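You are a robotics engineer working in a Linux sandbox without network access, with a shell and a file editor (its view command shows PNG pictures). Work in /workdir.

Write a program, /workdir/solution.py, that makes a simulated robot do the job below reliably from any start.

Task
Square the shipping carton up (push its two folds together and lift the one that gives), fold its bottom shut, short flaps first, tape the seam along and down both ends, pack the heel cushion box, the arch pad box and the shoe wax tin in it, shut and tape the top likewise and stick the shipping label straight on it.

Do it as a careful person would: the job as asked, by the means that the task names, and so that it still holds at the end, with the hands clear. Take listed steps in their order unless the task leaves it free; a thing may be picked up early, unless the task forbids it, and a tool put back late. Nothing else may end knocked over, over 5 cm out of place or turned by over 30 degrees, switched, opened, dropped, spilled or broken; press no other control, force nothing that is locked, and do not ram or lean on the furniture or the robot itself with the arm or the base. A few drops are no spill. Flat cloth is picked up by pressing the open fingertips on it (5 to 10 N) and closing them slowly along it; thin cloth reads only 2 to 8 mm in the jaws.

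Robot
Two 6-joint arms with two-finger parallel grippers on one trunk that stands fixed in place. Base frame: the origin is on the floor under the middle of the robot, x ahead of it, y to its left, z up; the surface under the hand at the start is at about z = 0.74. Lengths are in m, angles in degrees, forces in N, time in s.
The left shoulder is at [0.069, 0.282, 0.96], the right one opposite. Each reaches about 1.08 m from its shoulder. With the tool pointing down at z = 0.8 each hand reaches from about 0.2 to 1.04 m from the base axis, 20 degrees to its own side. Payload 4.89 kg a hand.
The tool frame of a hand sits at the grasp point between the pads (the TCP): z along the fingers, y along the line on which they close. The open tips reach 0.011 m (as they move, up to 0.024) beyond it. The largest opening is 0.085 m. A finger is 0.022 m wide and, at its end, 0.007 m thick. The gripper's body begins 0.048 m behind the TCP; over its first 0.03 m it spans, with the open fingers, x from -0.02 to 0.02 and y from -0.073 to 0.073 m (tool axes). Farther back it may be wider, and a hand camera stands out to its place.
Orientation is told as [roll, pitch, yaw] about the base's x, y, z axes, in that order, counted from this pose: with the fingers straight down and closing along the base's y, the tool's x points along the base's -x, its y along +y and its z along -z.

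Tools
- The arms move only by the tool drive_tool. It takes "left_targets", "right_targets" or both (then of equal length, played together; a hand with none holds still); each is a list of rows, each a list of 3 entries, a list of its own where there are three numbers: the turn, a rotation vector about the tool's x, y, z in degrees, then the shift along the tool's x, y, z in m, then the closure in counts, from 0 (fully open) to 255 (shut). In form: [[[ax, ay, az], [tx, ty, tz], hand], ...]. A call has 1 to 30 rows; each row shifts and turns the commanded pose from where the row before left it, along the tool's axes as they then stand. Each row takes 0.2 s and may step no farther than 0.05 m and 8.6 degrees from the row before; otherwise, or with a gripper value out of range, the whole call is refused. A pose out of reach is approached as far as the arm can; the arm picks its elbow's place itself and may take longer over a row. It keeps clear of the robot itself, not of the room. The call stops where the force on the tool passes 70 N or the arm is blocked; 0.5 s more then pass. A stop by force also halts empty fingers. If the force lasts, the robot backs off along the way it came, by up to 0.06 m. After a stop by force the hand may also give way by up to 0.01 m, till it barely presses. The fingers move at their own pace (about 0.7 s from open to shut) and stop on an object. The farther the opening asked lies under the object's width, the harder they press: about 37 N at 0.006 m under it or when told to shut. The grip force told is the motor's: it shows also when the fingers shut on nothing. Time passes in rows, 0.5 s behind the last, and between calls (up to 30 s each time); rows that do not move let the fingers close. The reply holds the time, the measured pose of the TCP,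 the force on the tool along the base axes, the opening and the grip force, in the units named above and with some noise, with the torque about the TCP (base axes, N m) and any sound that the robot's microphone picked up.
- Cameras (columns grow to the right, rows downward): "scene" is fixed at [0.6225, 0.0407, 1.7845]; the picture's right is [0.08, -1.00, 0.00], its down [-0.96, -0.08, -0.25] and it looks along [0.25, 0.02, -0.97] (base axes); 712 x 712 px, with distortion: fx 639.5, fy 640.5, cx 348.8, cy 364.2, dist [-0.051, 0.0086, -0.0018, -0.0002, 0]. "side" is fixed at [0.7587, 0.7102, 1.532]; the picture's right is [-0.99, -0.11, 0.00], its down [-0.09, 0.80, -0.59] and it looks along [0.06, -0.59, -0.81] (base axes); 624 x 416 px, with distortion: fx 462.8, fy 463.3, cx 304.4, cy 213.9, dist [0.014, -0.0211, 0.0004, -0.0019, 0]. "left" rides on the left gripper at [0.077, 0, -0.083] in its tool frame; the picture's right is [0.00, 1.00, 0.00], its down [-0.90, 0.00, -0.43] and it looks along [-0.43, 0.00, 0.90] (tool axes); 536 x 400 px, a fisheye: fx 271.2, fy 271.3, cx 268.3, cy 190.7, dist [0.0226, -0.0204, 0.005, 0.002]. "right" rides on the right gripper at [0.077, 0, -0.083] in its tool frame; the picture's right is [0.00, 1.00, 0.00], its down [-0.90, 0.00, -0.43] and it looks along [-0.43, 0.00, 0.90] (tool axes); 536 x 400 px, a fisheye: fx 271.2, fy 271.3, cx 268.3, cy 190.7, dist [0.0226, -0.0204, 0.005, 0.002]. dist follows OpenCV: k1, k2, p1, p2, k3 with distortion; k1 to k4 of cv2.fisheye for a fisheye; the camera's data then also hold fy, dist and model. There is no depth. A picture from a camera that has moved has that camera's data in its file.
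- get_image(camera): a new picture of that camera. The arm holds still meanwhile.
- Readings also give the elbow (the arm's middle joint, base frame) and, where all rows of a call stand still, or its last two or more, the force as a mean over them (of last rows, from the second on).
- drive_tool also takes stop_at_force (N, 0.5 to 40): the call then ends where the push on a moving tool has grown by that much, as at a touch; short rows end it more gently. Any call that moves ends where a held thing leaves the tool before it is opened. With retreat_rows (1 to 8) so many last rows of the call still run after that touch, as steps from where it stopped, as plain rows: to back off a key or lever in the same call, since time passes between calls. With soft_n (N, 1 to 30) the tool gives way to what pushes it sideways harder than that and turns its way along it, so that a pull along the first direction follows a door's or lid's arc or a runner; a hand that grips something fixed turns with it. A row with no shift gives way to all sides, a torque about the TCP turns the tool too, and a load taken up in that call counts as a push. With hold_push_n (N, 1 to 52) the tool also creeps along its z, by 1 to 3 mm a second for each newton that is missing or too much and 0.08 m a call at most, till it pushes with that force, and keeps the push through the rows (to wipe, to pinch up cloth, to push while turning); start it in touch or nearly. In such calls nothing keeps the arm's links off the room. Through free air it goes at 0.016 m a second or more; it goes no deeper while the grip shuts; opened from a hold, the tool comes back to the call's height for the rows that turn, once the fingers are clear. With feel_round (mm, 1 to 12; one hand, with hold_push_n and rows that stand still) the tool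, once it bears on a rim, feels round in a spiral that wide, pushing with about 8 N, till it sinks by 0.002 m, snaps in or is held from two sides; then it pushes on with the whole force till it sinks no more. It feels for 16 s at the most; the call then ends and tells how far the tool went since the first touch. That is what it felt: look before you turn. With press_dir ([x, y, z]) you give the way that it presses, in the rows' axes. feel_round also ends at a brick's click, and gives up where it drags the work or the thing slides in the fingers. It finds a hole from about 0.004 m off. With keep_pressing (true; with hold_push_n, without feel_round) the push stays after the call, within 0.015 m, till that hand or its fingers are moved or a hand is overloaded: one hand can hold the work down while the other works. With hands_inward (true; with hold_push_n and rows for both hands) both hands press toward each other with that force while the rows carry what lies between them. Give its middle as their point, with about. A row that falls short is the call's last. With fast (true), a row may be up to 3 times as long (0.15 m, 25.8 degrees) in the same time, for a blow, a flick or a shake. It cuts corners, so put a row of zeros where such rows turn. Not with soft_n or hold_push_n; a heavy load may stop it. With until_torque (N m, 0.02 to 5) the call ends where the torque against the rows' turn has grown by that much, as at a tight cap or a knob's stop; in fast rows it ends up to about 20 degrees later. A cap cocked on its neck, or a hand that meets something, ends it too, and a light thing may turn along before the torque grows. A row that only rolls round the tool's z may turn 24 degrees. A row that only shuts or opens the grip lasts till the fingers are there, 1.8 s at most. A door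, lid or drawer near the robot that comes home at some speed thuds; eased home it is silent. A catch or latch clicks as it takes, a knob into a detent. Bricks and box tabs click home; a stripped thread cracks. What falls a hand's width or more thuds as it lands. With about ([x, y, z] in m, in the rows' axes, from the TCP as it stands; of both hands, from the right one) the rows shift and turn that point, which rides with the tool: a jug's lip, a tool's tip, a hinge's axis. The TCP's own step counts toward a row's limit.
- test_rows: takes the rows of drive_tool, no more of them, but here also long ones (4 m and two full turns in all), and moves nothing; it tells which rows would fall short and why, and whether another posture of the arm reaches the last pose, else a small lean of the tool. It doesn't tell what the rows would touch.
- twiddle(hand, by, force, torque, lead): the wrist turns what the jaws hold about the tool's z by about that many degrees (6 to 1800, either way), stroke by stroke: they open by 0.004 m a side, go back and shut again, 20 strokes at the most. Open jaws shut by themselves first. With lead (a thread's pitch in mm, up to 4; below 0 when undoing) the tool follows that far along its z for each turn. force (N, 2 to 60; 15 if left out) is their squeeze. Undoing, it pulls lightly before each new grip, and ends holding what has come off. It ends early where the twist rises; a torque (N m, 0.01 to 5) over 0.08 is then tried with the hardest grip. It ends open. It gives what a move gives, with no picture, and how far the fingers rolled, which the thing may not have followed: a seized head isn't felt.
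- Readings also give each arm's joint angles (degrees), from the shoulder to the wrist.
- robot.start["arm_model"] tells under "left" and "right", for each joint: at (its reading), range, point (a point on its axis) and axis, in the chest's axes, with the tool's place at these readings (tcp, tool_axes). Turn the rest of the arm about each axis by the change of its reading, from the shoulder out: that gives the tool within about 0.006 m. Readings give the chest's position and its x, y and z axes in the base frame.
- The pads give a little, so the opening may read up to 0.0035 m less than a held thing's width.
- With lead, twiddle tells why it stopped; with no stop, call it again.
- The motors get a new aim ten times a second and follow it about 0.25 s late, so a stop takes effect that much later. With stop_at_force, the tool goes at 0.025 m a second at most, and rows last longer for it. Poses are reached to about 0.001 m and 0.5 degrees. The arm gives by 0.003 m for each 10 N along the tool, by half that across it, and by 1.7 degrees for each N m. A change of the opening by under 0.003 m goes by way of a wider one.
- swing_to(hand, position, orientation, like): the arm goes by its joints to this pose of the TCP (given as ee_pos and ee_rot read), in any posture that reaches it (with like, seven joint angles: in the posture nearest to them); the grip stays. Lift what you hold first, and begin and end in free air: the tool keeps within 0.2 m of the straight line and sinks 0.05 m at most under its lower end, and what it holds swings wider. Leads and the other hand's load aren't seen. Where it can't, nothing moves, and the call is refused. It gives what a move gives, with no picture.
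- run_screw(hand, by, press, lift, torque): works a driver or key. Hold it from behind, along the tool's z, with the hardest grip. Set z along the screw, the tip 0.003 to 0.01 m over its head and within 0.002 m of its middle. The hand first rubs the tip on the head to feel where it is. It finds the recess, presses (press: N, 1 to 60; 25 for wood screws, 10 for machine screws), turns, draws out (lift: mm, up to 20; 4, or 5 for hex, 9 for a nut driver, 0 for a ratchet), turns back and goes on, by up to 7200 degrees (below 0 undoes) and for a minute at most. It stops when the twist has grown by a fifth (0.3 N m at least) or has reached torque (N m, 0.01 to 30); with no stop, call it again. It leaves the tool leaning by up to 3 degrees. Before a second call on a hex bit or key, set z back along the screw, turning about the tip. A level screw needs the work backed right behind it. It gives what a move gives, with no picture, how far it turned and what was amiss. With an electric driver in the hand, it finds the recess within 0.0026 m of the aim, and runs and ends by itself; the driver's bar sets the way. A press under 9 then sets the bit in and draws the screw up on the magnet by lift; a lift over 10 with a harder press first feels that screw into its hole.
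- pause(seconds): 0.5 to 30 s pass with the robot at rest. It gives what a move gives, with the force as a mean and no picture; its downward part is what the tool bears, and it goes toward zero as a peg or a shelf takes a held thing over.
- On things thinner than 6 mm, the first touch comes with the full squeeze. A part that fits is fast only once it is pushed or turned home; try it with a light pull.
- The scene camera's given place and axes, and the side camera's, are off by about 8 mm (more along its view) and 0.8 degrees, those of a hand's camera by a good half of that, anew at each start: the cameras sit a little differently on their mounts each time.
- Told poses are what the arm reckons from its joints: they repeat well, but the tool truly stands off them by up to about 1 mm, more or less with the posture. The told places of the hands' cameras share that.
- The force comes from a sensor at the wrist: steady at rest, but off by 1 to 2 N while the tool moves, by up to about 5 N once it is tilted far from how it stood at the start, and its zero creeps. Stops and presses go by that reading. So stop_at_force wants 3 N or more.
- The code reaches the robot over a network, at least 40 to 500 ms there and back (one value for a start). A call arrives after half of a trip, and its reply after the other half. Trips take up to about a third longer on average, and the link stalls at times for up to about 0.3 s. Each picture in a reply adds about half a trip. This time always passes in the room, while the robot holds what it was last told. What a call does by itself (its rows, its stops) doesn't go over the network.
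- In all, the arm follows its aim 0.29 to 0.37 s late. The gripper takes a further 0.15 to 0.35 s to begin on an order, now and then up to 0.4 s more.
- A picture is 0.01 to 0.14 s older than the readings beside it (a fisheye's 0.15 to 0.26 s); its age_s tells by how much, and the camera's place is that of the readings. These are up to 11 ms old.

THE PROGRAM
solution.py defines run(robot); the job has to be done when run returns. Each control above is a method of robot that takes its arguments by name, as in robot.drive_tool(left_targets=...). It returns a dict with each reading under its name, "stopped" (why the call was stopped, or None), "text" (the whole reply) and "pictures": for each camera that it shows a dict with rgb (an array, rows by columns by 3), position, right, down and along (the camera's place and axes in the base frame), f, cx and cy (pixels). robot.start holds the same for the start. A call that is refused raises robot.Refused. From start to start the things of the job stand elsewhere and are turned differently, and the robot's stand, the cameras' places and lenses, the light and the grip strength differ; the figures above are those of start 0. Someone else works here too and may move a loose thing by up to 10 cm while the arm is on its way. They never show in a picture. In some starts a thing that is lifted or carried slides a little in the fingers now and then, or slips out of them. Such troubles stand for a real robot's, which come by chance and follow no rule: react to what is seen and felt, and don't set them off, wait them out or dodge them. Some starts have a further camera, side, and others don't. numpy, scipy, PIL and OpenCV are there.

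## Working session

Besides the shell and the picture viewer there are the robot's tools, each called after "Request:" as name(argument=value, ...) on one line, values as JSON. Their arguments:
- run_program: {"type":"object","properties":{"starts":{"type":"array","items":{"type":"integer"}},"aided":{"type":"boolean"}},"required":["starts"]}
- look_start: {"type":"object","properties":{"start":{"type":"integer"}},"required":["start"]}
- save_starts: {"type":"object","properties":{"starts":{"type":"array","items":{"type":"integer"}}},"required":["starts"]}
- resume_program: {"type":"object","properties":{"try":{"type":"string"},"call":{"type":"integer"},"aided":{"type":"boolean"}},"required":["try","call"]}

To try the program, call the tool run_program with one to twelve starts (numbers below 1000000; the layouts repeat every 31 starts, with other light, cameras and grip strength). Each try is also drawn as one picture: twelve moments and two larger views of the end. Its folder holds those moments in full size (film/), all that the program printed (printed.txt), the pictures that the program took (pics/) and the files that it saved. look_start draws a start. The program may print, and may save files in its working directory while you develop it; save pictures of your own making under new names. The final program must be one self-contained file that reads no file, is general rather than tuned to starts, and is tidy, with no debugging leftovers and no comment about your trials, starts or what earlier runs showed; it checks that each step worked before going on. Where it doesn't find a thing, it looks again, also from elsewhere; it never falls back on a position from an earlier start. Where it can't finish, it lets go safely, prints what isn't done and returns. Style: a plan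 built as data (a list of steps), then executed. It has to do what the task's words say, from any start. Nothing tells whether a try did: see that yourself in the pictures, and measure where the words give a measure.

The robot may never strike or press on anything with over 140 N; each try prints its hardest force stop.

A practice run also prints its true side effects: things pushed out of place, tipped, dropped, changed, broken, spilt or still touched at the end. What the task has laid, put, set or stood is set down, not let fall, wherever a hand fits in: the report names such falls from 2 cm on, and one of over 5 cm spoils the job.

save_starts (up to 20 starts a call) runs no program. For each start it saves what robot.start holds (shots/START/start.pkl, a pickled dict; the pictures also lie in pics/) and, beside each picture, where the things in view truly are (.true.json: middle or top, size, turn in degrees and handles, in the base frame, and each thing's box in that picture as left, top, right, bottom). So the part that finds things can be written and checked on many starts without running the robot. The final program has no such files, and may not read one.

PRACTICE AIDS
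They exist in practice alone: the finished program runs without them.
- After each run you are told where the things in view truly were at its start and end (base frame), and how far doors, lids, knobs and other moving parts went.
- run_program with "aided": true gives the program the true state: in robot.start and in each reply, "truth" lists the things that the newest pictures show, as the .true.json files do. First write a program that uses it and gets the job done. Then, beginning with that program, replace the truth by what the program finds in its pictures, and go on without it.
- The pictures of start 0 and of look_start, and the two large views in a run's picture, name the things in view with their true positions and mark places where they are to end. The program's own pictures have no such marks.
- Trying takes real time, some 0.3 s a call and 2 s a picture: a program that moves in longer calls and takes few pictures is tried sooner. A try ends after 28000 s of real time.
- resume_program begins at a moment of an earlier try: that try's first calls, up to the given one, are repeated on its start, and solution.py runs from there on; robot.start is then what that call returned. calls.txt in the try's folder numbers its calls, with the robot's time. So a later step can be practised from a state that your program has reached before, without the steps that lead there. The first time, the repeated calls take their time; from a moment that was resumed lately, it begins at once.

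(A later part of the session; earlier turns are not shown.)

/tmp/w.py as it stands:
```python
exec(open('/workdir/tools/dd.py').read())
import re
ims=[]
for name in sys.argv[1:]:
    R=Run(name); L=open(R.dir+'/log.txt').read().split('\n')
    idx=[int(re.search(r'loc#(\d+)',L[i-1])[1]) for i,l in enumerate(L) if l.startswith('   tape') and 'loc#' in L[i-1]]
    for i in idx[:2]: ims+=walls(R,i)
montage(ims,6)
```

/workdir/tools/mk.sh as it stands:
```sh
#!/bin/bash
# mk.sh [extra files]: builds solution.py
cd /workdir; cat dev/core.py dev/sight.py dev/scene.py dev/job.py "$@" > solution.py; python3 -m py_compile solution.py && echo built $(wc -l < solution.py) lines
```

```bash
cd /workdir; grep -E "tape" runs/045_start120/log.txt | cut -c1-170 | tail -32; python3 /tmp/w.py 045_start120
```

```text
   loc#0 tape gun 1018.2 -271.8 84.7 | sh 0.87 fm 21 n 111 fits 1 cpu 0.1
   HELD#1 tape gun 0.9 0.0 0.5 -0.1 share 1.00 firm 6 seen 20
330 715.0 tape:1615/tr/ap[5] |l 686 23 969 F-0.2 0.6 0.9 o85.1
334 720.2 tape:1617[9] |l 685 24 863 F0.4 -0.3 13.6 o66.9
335 727.3 tape:1621/tr[29] |r 895 -158 968 F-0.7 0.0 -3.0 o22.0 T-0.08 0.07 -0.02 g42
   HELD#3 tape gun -0.5 -0.8 2.1 -0.2 share 1.00 firm 3 seen 20
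338 731.1 tape:1623[4] |r 883 -151 966 F-2.2 -0.9 -3.3 o22.0 T0.00 0.00 -0.11 g41
339 732.9 tape:1629[4] |r 875 -143 966 F0.2 -1.9 -3.3 o22.0 T-0.17 -0.21 0.04 g42
340 734.5 tape:1629[3] |r 872 -141 967 F1.6 -2.8 -3.8 o22.0 T-0.31 -0.54 -0.01 g42 heard: rip
341 736.1 tape:1629[3] |r 871 -140 967 F3.1 -3.8 -3.0 o22.0 T-0.53 -0.72 -0.01 g43
342 738.3 tape:1633[6] |r 872 -141 990 F1.4 -3.1 -4.6 o22.0 T-0.39 -0.64 -0.05 g42 heard: rip
343 743.4 tape:1635[21] |r 804 -83 1035 F0.5 -1.4 8.7 o22.0 T-0.09 0.00 0.07 g42 heard: rip, rip
344 746.4 tape:1637[10] |r 739 -28 1034 F-0.6 -1.2 5.8 o22.0 T-0.20 -0.15 -0.02 g42 heard: rip
345 748.4 tape:1642[2] |l 658 46 895 F-0.3 1.4 0.7 o85.1
346 752.0 tape:1643/tr[12] |l 783 40 902 F-0.5 0.4 0.3 o0.0
347 753.9 tape:1645[5] |l 783 40 870 F-1.1 0.5 7.2 o0.0
348 755.5 tape:1646[3] |l 783 40 870 F-2.3 0.8 14.1 o0.0
349 757.1 tape:1646[3] |l 783 40 869 F-3.4 0.7 18.2 o0.0
350 764.1 tape:1648[30] |r 523 157 899 F-0.9 -0.6 -1.0 o22.0 T-0.11 -0.03 0.08 g42 heard: rip, rip, rip, rip
351 765.8 tape:1648[3] |r 518 161 893 F-1.3 -1.0 -1.0 o22.0 T-0.12 -0.10 0.07 g42
352 769.4 tape:1650[13] |r 506 172 872 F-6.3 3.2 5.6 o22.0 T-0.81 -0.73 -0.05 g42 heard: rip
353 772.1 tape:1653[8] |r 504 173 868 F-8.6 5.9 -2.6 o22.0 T0.18 0.33 -0.03 g41 heard: rip
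354 774.3 tape:1658[6] |r 505 173 840 F-6.6 3.5 -2.5 o22.0 T0.16 0.29 0.11 g42 heard: rip
355 778.9 tape:1661[18] |r 554 131 942 F-1.8 -0.9 -3.9 o22.0 T0.18 0.15 0.01 g41 heard: rip
356 781.0 tape:1661[6] |r 570 116 957 F-4.9 1.4 -3.4 o22.0 T0.37 0.52 -0.08 g42
357 782.9 tape:1661[4] |r 578 109 963 F-5.8 3.1 -2.8 o22.0 T0.60 0.57 0.11 g42 heard: snap
358 785.2 tape:1664[7] |l 783 39 922 F0.4 0.2 0.2 o0.0 |r 558 127 962 F-1.1 -0.6 -4.4 o22.0 T0.19 0.10 0.03 g42
   HELD#4 tape gun 2.8 -0.1 2.5 -0.6 share 1.00 firm 7 seen 21
== step 21 check the top tape after call 366 rss 131
367 813.1 check_tape:1680/tr[27] |l 619 78 1019 F0.3 2.6 1.4 o85.1 |r 809 -148 1016 F0.1 -0.8 1.0 o85.1
   tape |10 41 -21 |9 46 -19 |14 46 -5 |19 49 14 |23 48 20 |32 50 14 |37 47 14 |- - 49 |- - 46 |- 47 - |- 45 -
PRINT The carton is packed, taped and labelled.
```

View /workdir/v/a.png

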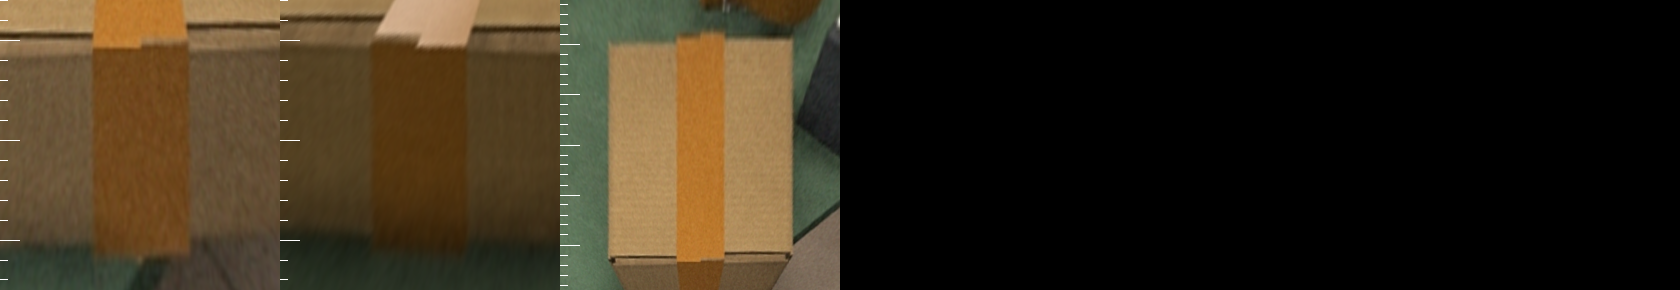

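```bash
cd /workdir; tools/mk.sh dev/dbg.py
```

```text
built 2046 lines
```

Request:
run_program(starts=[98,103,107,108,114,116,118,119,96,101,112,113])

```text
start 98: the program ran to its end; ended at 813 s after 379 calls; force stops 0; side effects: none; picture: runs/046_start98/film.png
truly, at the start (base frame, m): shipping carton middle [0.788, 0.17, 0.742], turned -90.0 degrees; heel cushion box middle [0.757, 0.486, 0.767], turned -136.0 degrees; shipping carton inside top [0.743, 0.17, 0.833], turned -90.0 degrees; arch pad box middle [0.812, 0.429, 0.764], turned -136.0 degrees; shoe wax tin middle [0.867, 0.372, 0.761], turned -136.0 degrees; shipping label middle [0.709, -0.24, 0.815], turned -90.0 degrees; shipping carton back bottom flap middle [0.692, -0.01, 0.752], turned to 0.0 degrees (shut 90.0, open 0.0); label feeder middle [0.723, -0.24, 0.777], turned -90.0 degrees; order board middle [0.811, 0.43, 0.744], turned -136.0 degrees; shipping carton back wall middle [0.788, -0.01, 0.752], turned to 178.0 degrees (shut 90.0, open 0.0); shipping carton front bottom flap middle [0.692, 0.17, 0.742], turned to 0.0 degrees (shut 90.0, open 0.0); shipping carton left bottom flap middle [0.696, 0.19, 0.749], turned to 0.0 degrees (shut 90.0, open 0.0)
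truly, at the end (base frame, m): shipping carton middle [0.794, 0.115, 0.792], turned -40.0 degrees; heel cushion box middle [0.728, 0.089, 0.765], turned -129.0 degrees; shipping carton inside top [0.735, 0.044, 0.748], turned -40.0 degrees; arch pad box middle [0.776, 0.039, 0.762], turned -130.0 degrees; shoe wax tin middle [0.675, 0.024, 0.76], turned -131.0 degrees; shipping label middle [0.713, 0.011, 0.845], turned -130.0 degrees; label feeder middle [0.723, -0.24, 0.777], turned -90.0 degrees; order board middle [0.811, 0.43, 0.744], turned -136.0 degrees; shipping carton left top flap middle [0.686, 0.085, 0.839], turned to 89.9 degrees (shut 90.0, open 0.0); shipping carton left wall middle [0.651, 0.113, 0.792], turned to 88.5 degrees (shut 90.0, open 0.0); red tape gun middle [0.889, -0.305, 0.769], turned 89.0 degrees; shipping carton front top flap middle [0.764, 0.079, 0.843], turned to 90.1 degrees (shut 90.0, open 0.0)
truly, parts that move: shipping carton back bottom flap turns from 90 (shut) to 0 (open) degrees: 0 at the start, 0 to 90.3 on the way, 90 at the end; shipping carton back wall turns from 90 (shut) to 0 (open) degrees: 178 at the start, 48.8 to 178 on the way, 91.5 at the end; shipping carton front bottom flap turns from 90 (shut) to 0 (open) degrees: 0 at the start, 0 to 90.3 on the way, 90 at the end; shipping carton left bottom flap turns from 90 (shut) to 0 (open) degrees: 0 at the start, 0 to 115.7 on the way, 89.7 at the end; shipping carton left wall turns from 90 (shut) to 0 (open) degrees: 2 at the start, 2 to 131.2 on the way, 88.5 at the end; shipping carton left top flap turns from 90 (shut) to 0 (open) degrees: 0 at the start, 0 to 113.1 on the way, 89.9 at the end; shipping carton front top flap turns from 90 (shut) to 0 (open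) degrees: 0 at the start, -1.2 to 90.3 on the way, 90.1 at the end; shipping carton back top flap turns from 90 (shut) to 0 (open) degrees: 0 at the start, 0 to 90.3 on the way, 90 at the end
The carton is packed, taped and labelled.

start 103: the program ran to its end; ended at 775 s after 402 calls; force stops 0; side effects: none; picture: runs/046_start103/film.png
truly, at the start (base frame, m): shipping carton middle [0.754, 0.045, 0.742], turned -87.0 degrees; heel cushion box middle [0.808, 0.389, 0.767], turned -167.0 degrees; shipping carton inside top [0.71, 0.043, 0.833], turned -87.0 degrees; arch pad box middle [0.826, 0.311, 0.764], turned -167.0 degrees; shoe wax tin middle [0.843, 0.234, 0.761], turned -167.0 degrees; shipping label middle [0.724, -0.427, 0.815], turned -95.0 degrees; shipping carton back bottom flap middle [0.667, -0.14, 0.752], turned to 0.0 degrees (shut 90.0, open 0.0); shipping carton back wall middle [0.763, -0.135, 0.752], turned to 178.0 degrees (shut 90.0, open 0.0); label feeder middle [0.738, -0.428, 0.777], turned -95.0 degrees; shipping carton front bottom flap middle [0.658, 0.04, 0.742], turned to 0.0 degrees (shut 90.0, open 0.0); order board middle [0.825, 0.313, 0.744], turned -167.0 degrees; shipping carton back top flap middle [0.859, -0.13, 0.752], turned to 0.0 degrees (shut 90.0, open 0.0); shipping carton left bottom flap middle [0.661, 0.06, 0.749], turned to 0.0 degrees (shut 90.0, open 0.0); shipping carton left wall middle [0.753, 0.065, 0.749], turned to 2.0 degrees (shut 90.0, open 0.0)
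truly, at the end (base frame, m): shipping carton middle [0.794, 0.032, 0.792], turned -39.0 degrees; heel cushion box middle [0.726, 0.008, 0.765], turned -128.0 degrees; shipping carton inside top [0.736, -0.039, 0.748], turned -39.0 degrees; arch pad box middle [0.779, -0.043, 0.762], turned -130.0 degrees; shoe wax tin middle [0.675, -0.059, 0.76], turned -161.0 degrees; shipping label middle [0.713, -0.07, 0.845], turned -129.0 degrees; label feeder middle [0.738, -0.428, 0.777], turned -95.0 degrees; order board middle [0.825, 0.313, 0.744], turned -167.0 degrees; red tape gun middle [0.895, -0.462, 0.769], turned 91.0 degrees; shipping carton back wall middle [0.68, -0.112, 0.792], turned to 90.9 degrees (shut 90.0, open 0.0); shipping carton back top flap middle [0.709, -0.076, 0.843], turned to 90.1 degrees (shut 90.0, open 0.0); shipping carton right top flap middle [0.788, -0.082, 0.839], turned to 89.9 degrees (shut 90.0, open 0.0)
truly, parts that move: shipping carton back bottom flap turns from 90 (shut) to 0 (open) degrees: 0 at the start, 0 to 90.3 on the way, 90 at the end; shipping carton back wall turns from 90 (shut) to 0 (open) degrees: 178 at the start, 48.4 to 178 on the way, 90.9 at the end; shipping carton front bottom flap turns from 90 (shut) to 0 (open) degrees: 0 at the start, 0 to 90.3 on the way, 90 at the end; shipping carton back top flap turns from 90 (shut) to 0 (open) degrees: 0 at the start, -0.2 to 90.3 on the way, 90.1 at the end; shipping carton left bottom flap turns from 90 (shut) to 0 (open) degrees: 0 at the start, 0 to 114.7 on the way, 89.7 at the end; shipping carton left wall turns from 90 (shut) to 0 (open) degrees: 2 at the start, 2 to 131.6 on the way, 89.1 at the end; shipping carton left top flap turns from 90 (shut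) to 0 (open) degrees: 0 at the start, 0 to 113.8 on the way, 89.9 at the end; shipping carton front top flap turns from 90 (shut) to 0 (open) degrees: 0 at the start, -0.8 to 90.3 on the way, 90.1 at the end
Trouble while trying to pack the arch pad box: the arch pad box has slid in the fingers.
The carton is packed, taped and labelled.

start 107: the program ran to its end; ended at 862 s after 380 calls; force stops 0; side effects: none; picture: runs/046_start107/film.png
truly, at the start (base frame, m): shipping carton middle [0.838, 0.17, 0.742], turned -90.0 degrees; heel cushion box middle [0.946, 0.53, 0.767], turned -177.0 degrees; shipping carton inside top [0.793, 0.17, 0.833], turned -90.0 degrees; arch pad box middle [0.95, 0.45, 0.764], turned -177.0 degrees; shoe wax tin middle [0.954, 0.371, 0.761], turned -177.0 degrees; shipping label middle [0.759, -0.24, 0.815], turned -90.0 degrees; label feeder middle [0.773, -0.24, 0.777], turned -90.0 degrees; shipping carton back bottom flap middle [0.742, -0.01, 0.752], turned to 0.0 degrees (shut 90.0, open 0.0); shipping carton back wall middle [0.838, -0.01, 0.752], turned to 178.0 degrees (shut 90.0, open 0.0); red tape gun middle [0.938, -0.305, 0.769], turned 90.0 degrees; shipping carton left bottom flap middle [0.745, 0.19, 0.749], turned to 0.0 degrees (shut 90.0, open 0.0); shipping carton front bottom flap middle [0.742, 0.17, 0.742], turned to 0.0 degrees (shut 90.0, open 0.0); shipping carton back top flap middle [0.934, -0.01, 0.752], turned to 0.0 degrees (shut 90.0, open 0.0); shipping carton left wall middle [0.838, 0.19, 0.749], turned to 2.0 degrees (shut 90.0, open 0.0)
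truly, at the end (base frame, m): shipping carton middle [0.796, 0.116, 0.792], turned -38.0 degrees; heel cushion box middle [0.733, 0.087, 0.765], turned 52.0 degrees; shipping carton inside top [0.739, 0.044, 0.748], turned -38.0 degrees; arch pad box middle [0.784, 0.038, 0.762], turned 52.0 degrees; shoe wax tin middle [0.681, 0.022, 0.76], turned 145.0 degrees; shipping label middle [0.719, 0.011, 0.846], turned -128.0 degrees; label feeder middle [0.773, -0.24, 0.777], turned -90.0 degrees; shipping carton left top flap middle [0.691, 0.084, 0.839], turned to 89.8 degrees (shut 90.0, open 0.0); shipping carton left wall middle [0.654, 0.111, 0.792], turned to 87.9 degrees (shut 90.0, open 0.0); shipping carton front top flap middle [0.768, 0.08, 0.843], turned to 90.1 degrees (shut 90.0, open 0.0)
truly, parts that move: shipping carton back bottom flap turns from 90 (shut) to 0 (open) degrees: 0 at the start, -0.5 to 90.3 on the way, 90 at the end; shipping carton back wall turns from 90 (shut) to 0 (open) degrees: 178 at the start, 47.7 to 178 on the way, 92.1 at the end; shipping carton left bottom flap turns from 90 (shut) to 0 (open) degrees: 0 at the start, 0 to 116.3 on the way, 89.7 at the end; shipping carton front bottom flap turns from 90 (shut) to 0 (open) degrees: 0 at the start, -3.1 to 90.3 on the way, 90 at the end; shipping carton back top flap turns from 90 (shut) to 0 (open) degrees: 0 at the start, -0.3 to 90.3 on the way, 90 at the end; shipping carton left wall turns from 90 (shut) to 0 (open) degrees: 2 at the start, 2 to 132.3 on the way, 87.9 at the end; shipping carton left top flap turns from 90 (shut) to 0 (open) degrees: 0 at the start, 0 to 113.8 on the way, 89.8 at the end; shipping carton front top flap turns from 90 (shut) to 0 (open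) degrees: 0 at the start, -1.1 to 90.3 on the way, 90.1 at the end
The carton is packed, taped and labelled.

start 108: the program ran to its end; ended at 790 s after 363 calls; force stops 0; side effects: none; picture: runs/046_start108/film.png
truly, at the start (base frame, m): shipping carton middle [0.788, 0.17, 0.742], turned -90.0 degrees; heel cushion box middle [0.881, 0.478, 0.767], turned 92.0 degrees; shipping carton inside top [0.743, 0.17, 0.833], turned -90.0 degrees; arch pad box middle [0.801, 0.475, 0.764], turned 92.0 degrees; shoe wax tin middle [0.722, 0.472, 0.761], turned 92.0 degrees; shipping label middle [0.709, -0.24, 0.815], turned -90.0 degrees; shipping carton back bottom flap middle [0.692, -0.01, 0.752], turned to 0.0 degrees (shut 90.0, open 0.0); shipping carton right bottom flap middle [0.696, -0.03, 0.745], turned to -0.0 degrees (shut 90.0, open 0.0); shipping carton back wall middle [0.788, -0.01, 0.752], turned to 178.0 degrees (shut 90.0, open 0.0); label feeder middle [0.723, -0.24, 0.777], turned -90.0 degrees; shipping carton front bottom flap middle [0.692, 0.17, 0.742], turned to 0.0 degrees (shut 90.0, open 0.0); shipping carton left bottom flap middle [0.696, 0.19, 0.749], turned to 0.0 degrees (shut 90.0, open 0.0); shipping carton back top flap middle [0.884, -0.01, 0.752], turned to 0.0 degrees (shut 90.0, open 0.0); shipping carton left wall middle [0.788, 0.19, 0.749], turned to 2.0 degrees (shut 90.0, open 0.0)
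truly, at the end (base frame, m): shipping carton middle [0.794, 0.121, 0.792], turned -39.0 degrees; heel cushion box middle [0.73, 0.094, 0.765], turned 51.0 degrees; shipping carton inside top [0.736, 0.05, 0.748], turned -39.0 degrees; arch pad box middle [0.78, 0.044, 0.762], turned 50.0 degrees; shoe wax tin middle [0.677, 0.03, 0.76], turned 97.0 degrees; shipping label middle [0.714, 0.018, 0.845], turned -130.0 degrees; label feeder middle [0.723, -0.24, 0.777], turned -90.0 degrees; order board middle [0.803, 0.475, 0.744], turned 92.0 degrees; shipping carton left top flap middle [0.688, 0.091, 0.839], turned to 89.9 degrees (shut 90.0, open 0.0); shipping carton left wall middle [0.652, 0.119, 0.792], turned to 88.0 degrees (shut 90.0, open 0.0); shipping carton front top flap middle [0.765, 0.086, 0.843], turned to 90.1 degrees (shut 90.0, open 0.0); red tape gun middle [0.891, -0.303, 0.769], turned 89.0 degrees
truly, parts that move: shipping carton back bottom flap turns from 90 (shut) to 0 (open) degrees: 0 at the start, -0.3 to 90.3 on the way, 90 at the end; shipping carton right bottom flap turns from 90 (shut) to 0 (open) degrees: -0 at the start, -0 to 122.7 on the way, 89.7 at the end; shipping carton back wall turns from 90 (shut) to 0 (open) degrees: 178 at the start, 48.8 to 178 on the way, 92 at the end; shipping carton front bottom flap turns from 90 (shut) to 0 (open) degrees: 0 at the start, -0.5 to 90.3 on the way, 90 at the end; shipping carton left bottom flap turns from 90 (shut) to 0 (open) degrees: 0 at the start, 0 to 115.6 on the way, 89.7 at the end; shipping carton back top flap turns from 90 (shut) to 0 (open) degrees: 0 at the start, -0.4 to 90.3 on the way, 90.1 at the end; shipping carton left wall turns from 90 (shut) to 0 (open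) degrees: 2 at the start, 2 to 131.2 on the way, 88 at the end; shipping carton left top flap turns from 90 (shut) to 0 (open) degrees: 0 at the start, 0 to 114.6 on the way, 89.9 at the end
The carton is packed, taped and labelled.

start 114: the program ran to its end; ended at 721 s after 379 calls; force stops 0; side effects: none; picture: runs/046_start114/film.png
truly, at the start (base frame, m): shipping carton middle [0.825, 0.017, 0.742], turned -99.0 degrees; heel cushion box middle [0.964, 0.239, 0.767], turned 46.0 degrees; shipping carton inside top [0.781, 0.024, 0.833], turned -99.0 degrees; arch pad box middle [0.906, 0.294, 0.764], turned 46.0 degrees; shoe wax tin middle [0.848, 0.349, 0.761], turned 46.0 degrees; shipping label middle [0.714, -0.342, 0.815], turned -102.0 degrees; shipping carton back bottom flap middle [0.703, -0.146, 0.752], turned to 0.0 degrees (shut 90.0, open 0.0); shipping carton right bottom flap middle [0.704, -0.167, 0.745], turned to -0.0 degrees (shut 90.0, open 0.0); label feeder middle [0.727, -0.345, 0.777], turned -102.0 degrees; shipping carton back wall middle [0.798, -0.161, 0.752], turned to 178.0 degrees (shut 90.0, open 0.0); shipping carton right wall middle [0.795, -0.181, 0.745], turned to 2.0 degrees (shut 90.0, open 0.0); shipping carton left bottom flap middle [0.737, 0.051, 0.749], turned to 0.0 degrees (shut 90.0, open 0.0); shipping carton front bottom flap middle [0.73, 0.032, 0.742], turned to 0.0 degrees (shut 90.0, open 0.0); shipping carton back top flap middle [0.894, -0.175, 0.752], turned to 0.0 degrees (shut 90.0, open 0.0); shipping carton right top flap middle [0.887, -0.194, 0.745], turned to -0.0 degrees (shut 90.0, open 0.0); order board middle [0.907, 0.293, 0.744], turned 46.0 degrees
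truly, at the end (base frame, m): shipping carton middle [0.796, 0.065, 0.792], turned -39.0 degrees; heel cushion box middle [0.733, 0.04, 0.765], turned -129.0 degrees; shipping carton inside top [0.739, -0.006, 0.748], turned -39.0 degrees; arch pad box middle [0.782, -0.013, 0.762], turned 51.0 degrees; shoe wax tin middle [0.677, -0.027, 0.76], turned 52.0 degrees; shipping label middle [0.717, -0.04, 0.845], turned -128.0 degrees; label feeder middle [0.727, -0.345, 0.777], turned -102.0 degrees; red tape gun middle [0.89, -0.443, 0.769], turned 89.0 degrees; shipping carton back wall middle [0.683, -0.08, 0.792], turned to 91.2 degrees (shut 90.0, open 0.0)
truly, parts that move: shipping carton back bottom flap turns from 90 (shut) to 0 (open) degrees: 0 at the start, 0 to 90.3 on the way, 90 at the end; shipping carton right bottom flap turns from 90 (shut) to 0 (open) degrees: -0 at the start, -0 to 121.5 on the way, 89.7 at the end; shipping carton back wall turns from 90 (shut) to 0 (open) degrees: 178 at the start, 48.1 to 178 on the way, 91.2 at the end; shipping carton right wall turns from 90 (shut) to 0 (open) degrees: 2 at the start, 2 to 131.9 on the way, 88.8 at the end; shipping carton left bottom flap turns from 90 (shut) to 0 (open) degrees: 0 at the start, 0 to 118.2 on the way, 89.7 at the end; shipping carton front bottom flap turns from 90 (shut) to 0 (open) degrees: 0 at the start, 0 to 90.3 on the way, 90 at the end; shipping carton back top flap turns from 90 (shut) to 0 (open) degrees: 0 at the start, -0.1 to 90.3 on the way, 90.1 at the end; shipping carton right top flap turns from 90 (shut) to 0 (open) degrees: -0 at the start, -0 to 112.7 on the way, 89.9 at the end
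The carton is packed, taped and labelled.

start 116: the program ran to its end; ended at 726 s after 370 calls; force stops 0; side effects: none; picture: runs/046_start116/film.png
truly, at the start (base frame, m): shipping carton middle [0.757, 0.178, 0.742], turned -97.0 degrees; heel cushion box middle [0.695, 0.466, 0.767], turned -76.0 degrees; shipping carton inside top [0.713, 0.183, 0.833], turned -97.0 degrees; arch pad box middle [0.772, 0.485, 0.764], turned -76.0 degrees; shoe wax tin middle [0.849, 0.503, 0.761], turned -76.0 degrees; shipping label middle [0.722, -0.26, 0.815], turned -87.0 degrees; shipping carton back bottom flap middle [0.641, 0.01, 0.752], turned to 0.0 degrees (shut 90.0, open 0.0); shipping carton right bottom flap middle [0.642, -0.01, 0.745], turned to -0.0 degrees (shut 90.0, open 0.0); order board middle [0.771, 0.484, 0.744], turned -76.0 degrees; shipping carton left bottom flap middle [0.668, 0.209, 0.749], turned to 0.0 degrees (shut 90.0, open 0.0); shipping carton front bottom flap middle [0.662, 0.189, 0.742], turned to 0.0 degrees (shut 90.0, open 0.0); shipping carton back wall middle [0.736, -0.001, 0.752], turned to 178.0 degrees (shut 90.0, open 0.0); shipping carton right wall middle [0.734, -0.021, 0.745], turned to 2.0 degrees (shut 90.0, open 0.0); shipping carton left wall middle [0.76, 0.198, 0.749], turned to 2.0 degrees (shut 90.0, open 0.0); label feeder middle [0.736, -0.259, 0.777], turned -87.0 degrees; shipping carton right top flap middle [0.826, -0.032, 0.745], turned to -0.0 degrees (shut 90.0, open 0.0)
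truly, at the end (base frame, m): shipping carton middle [0.795, 0.126, 0.792], turned -41.0 degrees; heel cushion box middle [0.728, 0.1, 0.765], turned -129.0 degrees; shipping carton inside top [0.735, 0.057, 0.748], turned -41.0 degrees; arch pad box middle [0.778, 0.05, 0.762], turned -131.0 degrees; shoe wax tin middle [0.673, 0.037, 0.76], turned -71.0 degrees; shipping label middle [0.713, 0.026, 0.845], turned -131.0 degrees; label feeder middle [0.736, -0.259, 0.777], turned -87.0 degrees; order board middle [0.771, 0.484, 0.744], turned -76.0 degrees; shipping carton left top flap middle [0.687, 0.099, 0.839], turned to 89.9 degrees (shut 90.0, open 0.0); shipping carton left wall middle [0.651, 0.128, 0.792], turned to 88.5 degrees (shut 90.0, open 0.0); shipping carton front top flap middle [0.765, 0.091, 0.843], turned to 90.1 degrees (shut 90.0, open 0.0)
truly, parts that move: shipping carton back bottom flap turns from 90 (shut) to 0 (open) degrees: 0 at the start, 0 to 90.3 on the way, 90 at the end; shipping carton right bottom flap turns from 90 (shut) to 0 (open) degrees: -0 at the start, -0 to 122.9 on the way, 89.7 at the end; shipping carton left bottom flap turns from 90 (shut) to 0 (open) degrees: 0 at the start, 0 to 117.6 on the way, 89.7 at the end; shipping carton front bottom flap turns from 90 (shut) to 0 (open) degrees: 0 at the start, 0 to 90.3 on the way, 90 at the end; shipping carton back wall turns from 90 (shut) to 0 (open) degrees: 178 at the start, 49 to 178 on the way, 91.5 at the end; shipping carton right wall turns from 90 (shut) to 0 (open) degrees: 2 at the start, 2 to 131 on the way, 88.5 at the end; shipping carton left wall turns from 90 (shut) to 0 (open) degrees: 2 at the start, 2 to 131 on the way, 88.5 at the end; shipping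 carton right top flap turns from 90 (shut) to 0 (open) degrees: -0 at the start, -0 to 111.9 on the way, 89.9 at the end
The carton is packed, taped and labelled.

start 118: the program ran to its end; ended at 637 s after 324 calls; force stops 0; side effects: none; picture: runs/046_start118/film.png
truly, at the start (base frame, m): shipping carton middle [0.788, 0.07, 0.742], turned -90.0 degrees; heel cushion box middle [0.913, 0.448, 0.767], turned 166.0 degrees; shipping carton inside top [0.743, 0.07, 0.833], turned -90.0 degrees; arch pad box middle [0.894, 0.37, 0.764], turned 166.0 degrees; shoe wax tin middle [0.874, 0.294, 0.761], turned 166.0 degrees; shipping label middle [0.709, -0.34, 0.815], turned -90.0 degrees; shipping carton back bottom flap middle [0.692, -0.11, 0.752], turned to 0.0 degrees (shut 90.0, open 0.0); shipping carton right bottom flap middle [0.696, -0.13, 0.745], turned to -0.0 degrees (shut 90.0, open 0.0); shipping carton back wall middle [0.788, -0.11, 0.752], turned to 178.0 degrees (shut 90.0, open 0.0); shipping carton right wall middle [0.788, -0.13, 0.745], turned to 2.0 degrees (shut 90.0, open 0.0); order board middle [0.894, 0.372, 0.744], turned 166.0 degrees; label feeder middle [0.723, -0.34, 0.777], turned -90.0 degrees; shipping carton front bottom flap middle [0.692, 0.07, 0.742], turned to 0.0 degrees (shut 90.0, open 0.0); shipping carton left bottom flap middle [0.696, 0.09, 0.749], turned to 0.0 degrees (shut 90.0, open 0.0); shipping carton left wall middle [0.788, 0.09, 0.749], turned to 2.0 degrees (shut 90.0, open 0.0); shipping carton back top flap middle [0.884, -0.11, 0.752], turned to 0.0 degrees (shut 90.0, open 0.0)
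truly, at the end (base frame, m): shipping carton middle [0.794, 0.112, 0.792], turned -41.0 degrees; heel cushion box middle [0.728, 0.088, 0.765], turned -131.0 degrees; shipping carton inside top [0.734, 0.043, 0.748], turned -41.0 degrees; arch pad box middle [0.777, 0.036, 0.762], turned -131.0 degrees; shoe wax tin middle [0.824, 0.2, 0.752], turned 89.0 degrees; shipping label middle [0.709, -0.34, 0.815], turned -90.0 degrees; label feeder middle [0.723, -0.34, 0.777], turned -90.0 degrees; shipping carton left top flap middle [0.651, 0.115, 0.885], turned to -0.0 degrees (shut 90.0, open 0.0); shipping carton front top flap middle [0.795, 0.113, 0.889], turned to -1.2 degrees (shut 90.0, open 0.0); red tape gun middle [0.887, -0.405, 0.769], turned 89.0 degrees; shipping carton left wall middle [0.651, 0.115, 0.792], turned to 89.0 degrees (shut 90.0, open 0.0); order board middle [0.894, 0.372, 0.744], turned 166.0 degrees; shipping carton back top flap middle [0.677, -0.028, 0.889], turned to 1.2 degrees (shut 90.0, open 0.0)
truly, parts that move: shipping carton back bottom flap turns from 90 (shut) to 0 (open) degrees: 0 at the start, 0 to 90.3 on the way, 90 at the end; shipping carton right bottom flap turns from 90 (shut) to 0 (open) degrees: -0 at the start, -0 to 124.1 on the way, 89.8 at the end; shipping carton back wall turns from 90 (shut) to 0 (open) degrees: 178 at the start, 48.4 to 178 on the way, 91 at the end; shipping carton right wall turns from 90 (shut) to 0 (open) degrees: 2 at the start, 2 to 131.6 on the way, 89 at the end; shipping carton front bottom flap turns from 90 (shut) to 0 (open) degrees: 0 at the start, 0 to 90.3 on the way, 90.1 at the end; shipping carton left bottom flap turns from 90 (shut) to 0 (open) degrees: 0 at the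 start, 0 to 114.9 on the way, 89.8 at the end; shipping carton left wall turns from 90 (shut) to 0 (open) degrees: 2 at the start, 2 to 131.6 on the way, 89 at the end; shipping carton back top flap turns from 90 (shut) to 0 (open) degrees: 0 at the start, 0 to 2.7 on the way, 1.2 at the end
Trouble while trying to pack the shoe wax tin: the shoe wax tin has slipped out of the fingers.
Trouble while trying to pack the shoe wax tin: the shoe wax tin is not to be seen.
Trouble while trying to pack the shoe wax tin: the shoe wax tin is not to be seen.
Trouble while trying to pack the shoe wax tin: the shoe wax tin is not to be seen.
Trouble while trying to pack the shoe wax tin: the shoe wax tin is not to be seen.
Trouble while trying to pack the shoe wax tin: the shoe wax tin is not to be seen.
Not done: pack the shoe wax tin; fold the short top flaps; fold the long top flaps; tape the top; put the gun back; check the top tape; peel the label off the feeder; stick the label on; check the label; take the hands away.

start 119: the program ran to its end; ended at 729 s after 378 calls; force stops 0; side effects: none; picture: runs/046_start119/film.png
truly, at the start (base frame, m): shipping carton middle [0.813, 0.072, 0.742], turned -67.0 degrees; heel cushion box middle [0.661, 0.417, 0.767], turned -109.0 degrees; shipping carton inside top [0.772, 0.054, 0.833], turned -67.0 degrees; arch pad box middle [0.737, 0.391, 0.764], turned -109.0 degrees; shoe wax tin middle [0.812, 0.365, 0.761], turned -109.0 degrees; shipping label middle [0.69, -0.285, 0.815], turned -110.0 degrees; label feeder middle [0.703, -0.29, 0.777], turned -110.0 degrees; shipping carton back bottom flap middle [0.795, -0.131, 0.752], turned to 0.0 degrees (shut 90.0, open 0.0); shipping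 carton right bottom flap middle [0.807, -0.148, 0.745], turned to -0.0 degrees (shut 90.0, open 0.0); shipping carton front bottom flap middle [0.724, 0.034, 0.742], turned to 0.0 degrees (shut 90.0, open 0.0); shipping carton left bottom flap middle [0.72, 0.054, 0.749], turned to 0.0 degrees (shut 90.0, open 0.0); order board middle [0.735, 0.392, 0.744], turned -109.0 degrees
truly, at the end (base frame, m): shipping carton middle [0.793, 0.11, 0.792], turned -39.0 degrees; heel cushion box middle [0.728, 0.084, 0.765], turned -129.0 degrees; shipping carton inside top [0.735, 0.039, 0.748], turned -39.0 degrees; arch pad box middle [0.778, 0.032, 0.762], turned -129.0 degrees; shoe wax tin middle [0.674, 0.017, 0.76], turned -103.0 degrees; shipping label middle [0.714, 0.008, 0.846], turned -129.0 degrees; label feeder middle [0.703, -0.29, 0.777], turned -110.0 degrees; order board middle [0.735, 0.392, 0.744], turned -109.0 degrees; shipping carton left top flap middle [0.686, 0.08, 0.839], turned to 89.9 degrees (shut 90.0, open 0.0); shipping carton left wall middle [0.65, 0.108, 0.792], turned to 88.8 degrees (shut 90.0, open 0.0); red tape gun middle [0.908, -0.368, 0.769], turned 85.0 degrees; shipping carton front top flap middle [0.764, 0.075, 0.843], turned to 90.1 degrees (shut 90.0, open 0.0)
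truly, parts that move: shipping carton back bottom flap turns from 90 (shut) to 0 (open) degrees: 0 at the start, 0 to 90.3 on the way, 90 at the end; shipping carton right bottom flap turns from 90 (shut) to 0 (open) degrees: -0 at the start, -0 to 123.7 on the way, 89.7 at the end; shipping carton front bottom flap turns from 90 (shut) to 0 (open) degrees: 0 at the start, 0 to 90.3 on the way, 90 at the end; shipping carton left bottom flap turns from 90 (shut) to 0 (open) degrees: 0 at the start, 0 to 115.9 on the way, 89.7 at the end; shipping carton left wall turns from 90 (shut) to 0 (open) degrees: 2 at the start, 2 to 131 on the way, 88.8 at the end; shipping carton left top flap turns from 90 (shut) to 0 (open) degrees: 0 at the start, 0 to 112.2 on the way, 89.9 at the end; shipping carton front top flap turns from 90 (shut) to 0 (open) degrees: 0 at the start, -1 to 90.3 on the way, 90.1 at the end; shipping carton back wall turns from 90 (shut) to 0 (open) degrees: 178 at the start, 49 to 178 on the way, 91.2 at the end
The carton is packed, taped and labelled.

start 96: the program ran to its end; ended at 815 s after 364 calls; force stops 0; side effects: none; picture: runs/046_start96/film.png
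truly, at the start (base frame, m): shipping carton middle [0.788, 0.02, 0.742], turned -90.0 degrees; heel cushion box middle [0.92, 0.336, 0.767], turned 138.0 degrees; shipping carton inside top [0.743, 0.02, 0.833], turned -90.0 degrees; arch pad box middle [0.867, 0.277, 0.764], turned 138.0 degrees; shoe wax tin middle [0.814, 0.218, 0.761], turned 138.0 degrees; shipping label middle [0.709, -0.39, 0.815], turned -90.0 degrees; order board middle [0.868, 0.278, 0.744], turned 138.0 degrees; shipping carton back bottom flap middle [0.692, -0.16, 0.752], turned to 0.0 degrees (shut 90.0, open 0.0); shipping carton right bottom flap middle [0.696, -0.18, 0.745], turned to -0.0 degrees (shut 90.0, open 0.0); shipping carton front bottom flap middle [0.692, 0.02, 0.742], turned to 0.0 degrees (shut 90.0, open 0.0); shipping carton back wall middle [0.788, -0.16, 0.752], turned to 178.0 degrees (shut 90.0, open 0.0); shipping carton left bottom flap middle [0.696, 0.04, 0.749], turned to 0.0 degrees (shut 90.0, open 0.0); shipping carton right wall middle [0.788, -0.18, 0.745], turned to 2.0 degrees (shut 90.0, open 0.0); shipping carton left wall middle [0.788, 0.04, 0.749], turned to 2.0 degrees (shut 90.0, open 0.0); label feeder middle [0.723, -0.39, 0.777], turned -90.0 degrees; shipping carton left top flap middle [0.88, 0.04, 0.749], turned to 0.0 degrees (shut 90.0, open 0.0)
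truly, at the end (base frame, m): shipping carton middle [0.793, 0.001, 0.792], turned -39.0 degrees; heel cushion box middle [0.727, -0.026, 0.765], turned 52.0 degrees; shipping carton inside top [0.735, -0.071, 0.748], turned -39.0 degrees; arch pad box middle [0.779, -0.077, 0.762], turned 52.0 degrees; shoe wax tin middle [0.675, -0.093, 0.76], turned 144.0 degrees; shipping label middle [0.715, -0.104, 0.845], turned -129.0 degrees; label feeder middle [0.723, -0.39, 0.777], turned -90.0 degrees; shipping carton back top flap middle [0.71, -0.11, 0.843], turned to 90.0 degrees (shut 90.0, open 0.0); shipping carton back wall middle [0.682, -0.146, 0.792], turned to 91.6 degrees (shut 90.0, open 0.0); red tape gun middle [0.885, -0.457, 0.769], turned 89.0 degrees; shipping carton right top flap middle [0.788, -0.114, 0.839], turned to 89.8 degrees (shut 90.0, open 0.0); order board middle [0.868, 0.278, 0.744], turned 138.0 degrees; shipping carton right wall middle [0.825, -0.142, 0.792], turned to 88.4 degrees (shut 90.0, open 0.0)
truly, parts that move: shipping carton back bottom flap turns from 90 (shut) to 0 (open) degrees: 0 at the start, 0 to 90.3 on the way, 90 at the end; shipping carton right bottom flap turns from 90 (shut) to 0 (open) degrees: -0 at the start, -0 to 128.1 on the way, 89.7 at the end; shipping carton front bottom flap turns from 90 (shut) to 0 (open) degrees: 0 at the start, 0 to 90.3 on the way, 90 at the end; shipping carton back wall turns from 90 (shut) to 0 (open) degrees: 178 at the start, 48.1 to 178 on the way, 91.6 at the end; shipping carton left bottom flap turns from 90 (shut) to 0 (open) degrees: 0 at the start, 0 to 113.2 on the way, 89.7 at the end; shipping carton right wall turns from 90 (shut) to 0 (open) degrees: 2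 at the start, 2 to 131.9 on the way, 88.4 at the end; shipping carton left wall turns from 90 (shut) to 0 (open) degrees: 2 at the start, 2 to 131.9 on the way, 88.4 at the end; shipping carton left top flap turns from 90 (shut) to 0 (open) degrees: 0 at the start, 0 to 113.2 on the way, 89.8 at the end
The carton is packed, taped and labelled.

start 101: the program ran to its end; ended at 793 s after 380 calls; force stops 0; side effects: none; picture: runs/046_start101/film.png
truly, at the start (base frame, m): heel cushion box middle [0.968, 0.394, 0.767], turned 108.0 degrees; shipping carton inside top [0.769, 0.107, 0.833], turned -74.0 degrees; arch pad box middle [0.892, 0.37, 0.764], turned 108.0 degrees; shoe wax tin middle [0.817, 0.346, 0.761], turned 108.0 degrees; shipping label middle [0.696, -0.338, 0.815], turned -65.0 degrees; label feeder middle [0.708, -0.333, 0.777], turned -65.0 degrees; shipping carton back bottom flap middle [0.769, -0.08, 0.752], turned to 0.0 degrees (shut 90.0, open 0.0); shipping carton right bottom flap middle [0.778, -0.099, 0.745], turned to -0.0 degrees (shut 90.0, open 0.0); red tape gun middle [0.887, -0.333, 0.769], turned 85.0 degrees; shipping carton back wall middle [0.861, -0.054, 0.752], turned to 178.0 degrees (shut 90.0, open 0.0); shipping carton right wall middle [0.867, -0.074, 0.745], turned to 2.0 degrees (shut 90.0, open 0.0); shipping carton front bottom flap middle [0.719, 0.093, 0.742], turned to 0.0 degrees (shut 90.0, open 0.0); shipping carton right top flap middle [0.956, -0.048, 0.745], turned to -0.0 degrees (shut 90.0, open 0.0); shipping carton left bottom flap middle [0.718, 0.113, 0.749], turned to 0.0 degrees (shut 90.0, open 0.0); shipping carton back top flap middle [0.954, -0.028,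 0.752], turned to 0.0 degrees (shut 90.0, open 0.0); shipping carton left wall middle [0.807, 0.138, 0.749], turned to 2.0 degrees (shut 90.0, open 0.0)
truly, at the end (base frame, m): shipping carton middle [0.794, 0.111, 0.792], turned -39.0 degrees; heel cushion box middle [0.728, 0.085, 0.765], turned 52.0 degrees; shipping carton inside top [0.736, 0.04, 0.748], turned -39.0 degrees; arch pad box middle [0.78, 0.033, 0.762], turned 51.0 degrees; shoe wax tin middle [0.676, 0.017, 0.76], turned 114.0 degrees; shipping label middle [0.716, 0.006, 0.845], turned -129.0 degrees; label feeder middle [0.708, -0.333, 0.777], turned -65.0 degrees; shipping carton left top flap middle [0.688, 0.08, 0.839], turned to 89.9 degrees (shut 90.0, open 0.0); red tape gun middle [0.888, -0.333, 0.769], turned 84.0 degrees; shipping carton left wall middle [0.651, 0.108, 0.792], turned to 87.9 degrees (shut 90.0, open 0.0); order board middle [0.894, 0.371, 0.744], turned 108.0 degrees; shipping carton front top flap middle [0.765, 0.076, 0.843], turned to 90.1 degrees (shut 90.0, open 0.0)
truly, parts that move: shipping carton back bottom flap turns from 90 (shut) to 0 (open) degrees: 0 at the start, 0 to 90.3 on the way, 90 at the end; shipping carton right bottom flap turns from 90 (shut) to 0 (open) degrees: -0 at the start, -0 to 126.2 on the way, 89.7 at the end; shipping carton back wall turns from 90 (shut) to 0 (open) degrees: 178 at the start, 48.9 to 178 on the way, 92.1 at the end; shipping carton right wall turns from 90 (shut) to 0 (open) degrees: 2 at the start, 2 to 131.1 on the way, 87.9 at the end; shipping carton front bottom flap turns from 90 (shut) to 0 (open) degrees: 0 at the start, 0 to 90.3 on the way, 90 at the end; shipping carton right top flap turns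 from 90 (shut) to 0 (open) degrees: -0 at the start, -0 to 114.2 on the way, 89.9 at the end; shipping carton left bottom flap turns from 90 (shut) to 0 (open) degrees: 0 at the start, 0 to 114.6 on the way, 89.7 at the end; shipping carton back top flap turns from 90 (shut) to 0 (open) degrees: 0 at the start, -0.6 to 90.3 on the way, 90 at the end
The carton is packed, taped and labelled.

start 112: the program ran to its end; ended at 812 s after 401 calls; force stops 0; side effects: none; picture: runs/046_start112/film.png
truly, at the start (base frame, m): shipping carton middle [0.828, 0.108, 0.742], turned -74.0 degrees; heel cushion box middle [0.725, 0.427, 0.767], turned 178.0 degrees; shipping carton inside top [0.785, 0.096, 0.833], turned -74.0 degrees; arch pad box middle [0.722, 0.347, 0.764], turned 178.0 degrees; shoe wax tin middle [0.719, 0.268, 0.761], turned 178.0 degrees; shipping label middle [0.689, -0.277, 0.815], turned -63.0 degrees; label feeder middle [0.702, -0.27, 0.777], turned -63.0 degrees; shipping carton back bottom flap middle [0.784, -0.091, 0.752], turned to 0.0 degrees (shut 90.0, open 0.0); shipping carton front bottom flap middle [0.735, 0.082, 0.742], turned to 0.0 degrees (shut 90.0, open 0.0); shipping carton back wall middle [0.877, -0.065, 0.752], turned to 178.0 degrees (shut 90.0, open 0.0); shipping carton left bottom flap middle [0.734, 0.103, 0.749], turned to 0.0 degrees (shut 90.0, open 0.0); order board middle [0.722, 0.349, 0.744], turned 178.0 degrees; red tape gun middle [0.88, -0.346, 0.769], turned 87.0 degrees; shipping carton left wall middle [0.823, 0.128, 0.749], turned to 2.0 degrees (shut 90.0, open 0.0); shipping carton back top flap middle [0.969, -0.039, 0.752], turned to 0.0 degrees (shut 90.0,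 open 0.0)
truly, at the end (base frame, m): shipping carton middle [0.794, 0.098, 0.792], turned -39.0 degrees; heel cushion box middle [0.728, 0.071, 0.765], turned -129.0 degrees; shipping carton inside top [0.736, 0.026, 0.748], turned -39.0 degrees; arch pad box middle [0.779, 0.019, 0.762], turned -129.0 degrees; shoe wax tin middle [0.674, 0.006, 0.76], turned -177.0 degrees; shipping label middle [0.713, -0.007, 0.845], turned -129.0 degrees; label feeder middle [0.702, -0.27, 0.777], turned -63.0 degrees; order board middle [0.722, 0.349, 0.744], turned 178.0 degrees; red tape gun middle [0.882, -0.343, 0.769], turned 87.0 degrees; shipping carton left top flap middle [0.688, 0.067, 0.839], turned to 89.9 degrees (shut 90.0, open 0.0); shipping carton left wall middle [0.651, 0.095, 0.792], turned to 87.9 degrees (shut 90.0, open 0.0)
truly, parts that move: shipping carton back bottom flap turns from 90 (shut) to 0 (open) degrees: 0 at the start, -0.2 to 90.3 on the way, 90 at the end; shipping carton front bottom flap turns from 90 (shut) to 0 (open) degrees: 0 at the start, -0.2 to 90.3 on the way, 90 at the end; shipping carton back wall turns from 90 (shut) to 0 (open) degrees: 178 at the start, 49.2 to 178 on the way, 92.1 at the end; shipping carton left bottom flap turns from 90 (shut) to 0 (open) degrees: 0 at the start, 0 to 116.8 on the way, 89.7 at the end; shipping carton left wall turns from 90 (shut) to 0 (open) degrees: 2 at the start, 2 to 130.8 on the way, 87.9 at the end; shipping carton back top flap turns from 90 (shut) to 0 (open) degrees: 0 at the start, 0 to 90.3 on the way, 90 at the end; shipping carton left top flap turns from 90 (shut) to 0 (open) degrees: 0 at the start, 0 to 114.2 on the way, 89.9 at the end; shipping carton front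 top flap turns from 90 (shut) to 0 (open) degrees: 0 at the start, -0.9 to 90.3 on the way, 90.1 at the end
Trouble while trying to make room at the folds of the carton: the carton did not slide along.
The carton is packed, taped and labelled.

start 113: the program ran to its end; ended at 774 s after 378 calls; force stops 0; side effects: none; picture: runs/046_start113/film.png
truly, at the start (base frame, m): heel cushion box middle [0.861, 0.337, 0.767], turned 80.0 degrees; shipping carton inside top [0.773, 0.13, 0.833], turned -93.0 degrees; arch pad box middle [0.782, 0.351, 0.764], turned 80.0 degrees; shoe wax tin middle [0.704, 0.365, 0.761], turned 80.0 degrees; shipping label middle [0.726, -0.263, 0.815], turned -94.0 degrees; label feeder middle [0.74, -0.264, 0.777], turned -94.0 degrees; shipping carton right bottom flap middle [0.715, -0.068, 0.745], turned to -0.0 degrees (shut 90.0, open 0.0); shipping carton back bottom flap middle [0.712, -0.047, 0.752], turned to 0.0 degrees (shut 90.0, open 0.0); shipping carton right wall middle [0.807, -0.072, 0.745], turned to 2.0 degrees (shut 90.0, open 0.0); shipping carton back wall middle [0.808, -0.052, 0.752], turned to 178.0 degrees (shut 90.0, open 0.0); red tape gun middle [0.895, -0.332, 0.769], turned 94.0 degrees; shipping carton right top flap middle [0.899, -0.077, 0.745], turned to -0.0 degrees (shut 90.0, open 0.0); shipping carton back top flap middle [0.904, -0.057, 0.752], turned to 0.0 degrees (shut 90.0, open 0.0); order board middle [0.784, 0.351, 0.744], turned 80.0 degrees; shipping carton left bottom flap middle [0.726, 0.152, 0.749], turned to 0.0 degrees (shut 90.0, open 0.0); shipping carton front bottom flap middle [0.721, 0.132, 0.742], turned to 0.0 degrees (shut 90.0, open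 0.0)
truly, at the end (base frame, m): shipping carton middle [0.796, 0.111, 0.792], turned -40.0 degrees; heel cushion box middle [0.728, 0.087, 0.765], turned 51.0 degrees; shipping carton inside top [0.737, 0.041, 0.748], turned -40.0 degrees; arch pad box middle [0.779, 0.035, 0.762], turned 50.0 degrees; shoe wax tin middle [0.675, 0.022, 0.76], turned 85.0 degrees; shipping label middle [0.715, 0.008, 0.845], turned -130.0 degrees; label feeder middle [0.74, -0.264, 0.777], turned -94.0 degrees; order board middle [0.784, 0.351, 0.744], turned 80.0 degrees; shipping carton left top flap middle [0.689, 0.083, 0.839], turned to 89.9 degrees (shut 90.0, open 0.0); shipping carton left wall middle [0.653, 0.111, 0.792], turned to 88.5 degrees (shut 90.0, open 0.0); red tape gun middle [0.898, -0.331, 0.769], turned 93.0 degrees; shipping carton front top flap middle [0.767, 0.076, 0.843], turned to 90.1 degrees (shut 90.0, open 0.0)
truly, parts that move: shipping carton right bottom flap turns from 90 (shut) to 0 (open) degrees: -0 at the start, -0 to 123.7 on the way, 89.7 at the end; shipping carton back bottom flap turns from 90 (shut) to 0 (open) degrees: 0 at the start, 0 to 90.3 on the way, 90 at the end; shipping carton right wall turns from 90 (shut) to 0 (open) degrees: 2 at the start, 2 to 131.4 on the way, 88.5 at the end; shipping carton back wall turns from 90 (shut) to 0 (open) degrees: 178 at the start, 48.6 to 178 on the way, 91.5 at the end; shipping carton right top flap turns from 90 (shut) to 0 (open) degrees: -0 at the start, -0 to 113.5 on the way, 89.9 at the end; shipping carton back top flap turns from 90 (shut) to 0 (open) degrees: 0 at the start, -0.9 to 90.3 on the way, 90.1 at the end; shipping carton left bottom flap turns from 90 (shut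) to 0 (open) degrees: 0 at the start, 0 to 116.4 on the way, 89.7 at the end; shipping carton front bottom flap turns from 90 (shut) to 0 (open) degrees: 0 at the start, 0 to 90.3 on the way, 90 at the end
The carton is packed, taped and labelled.
```

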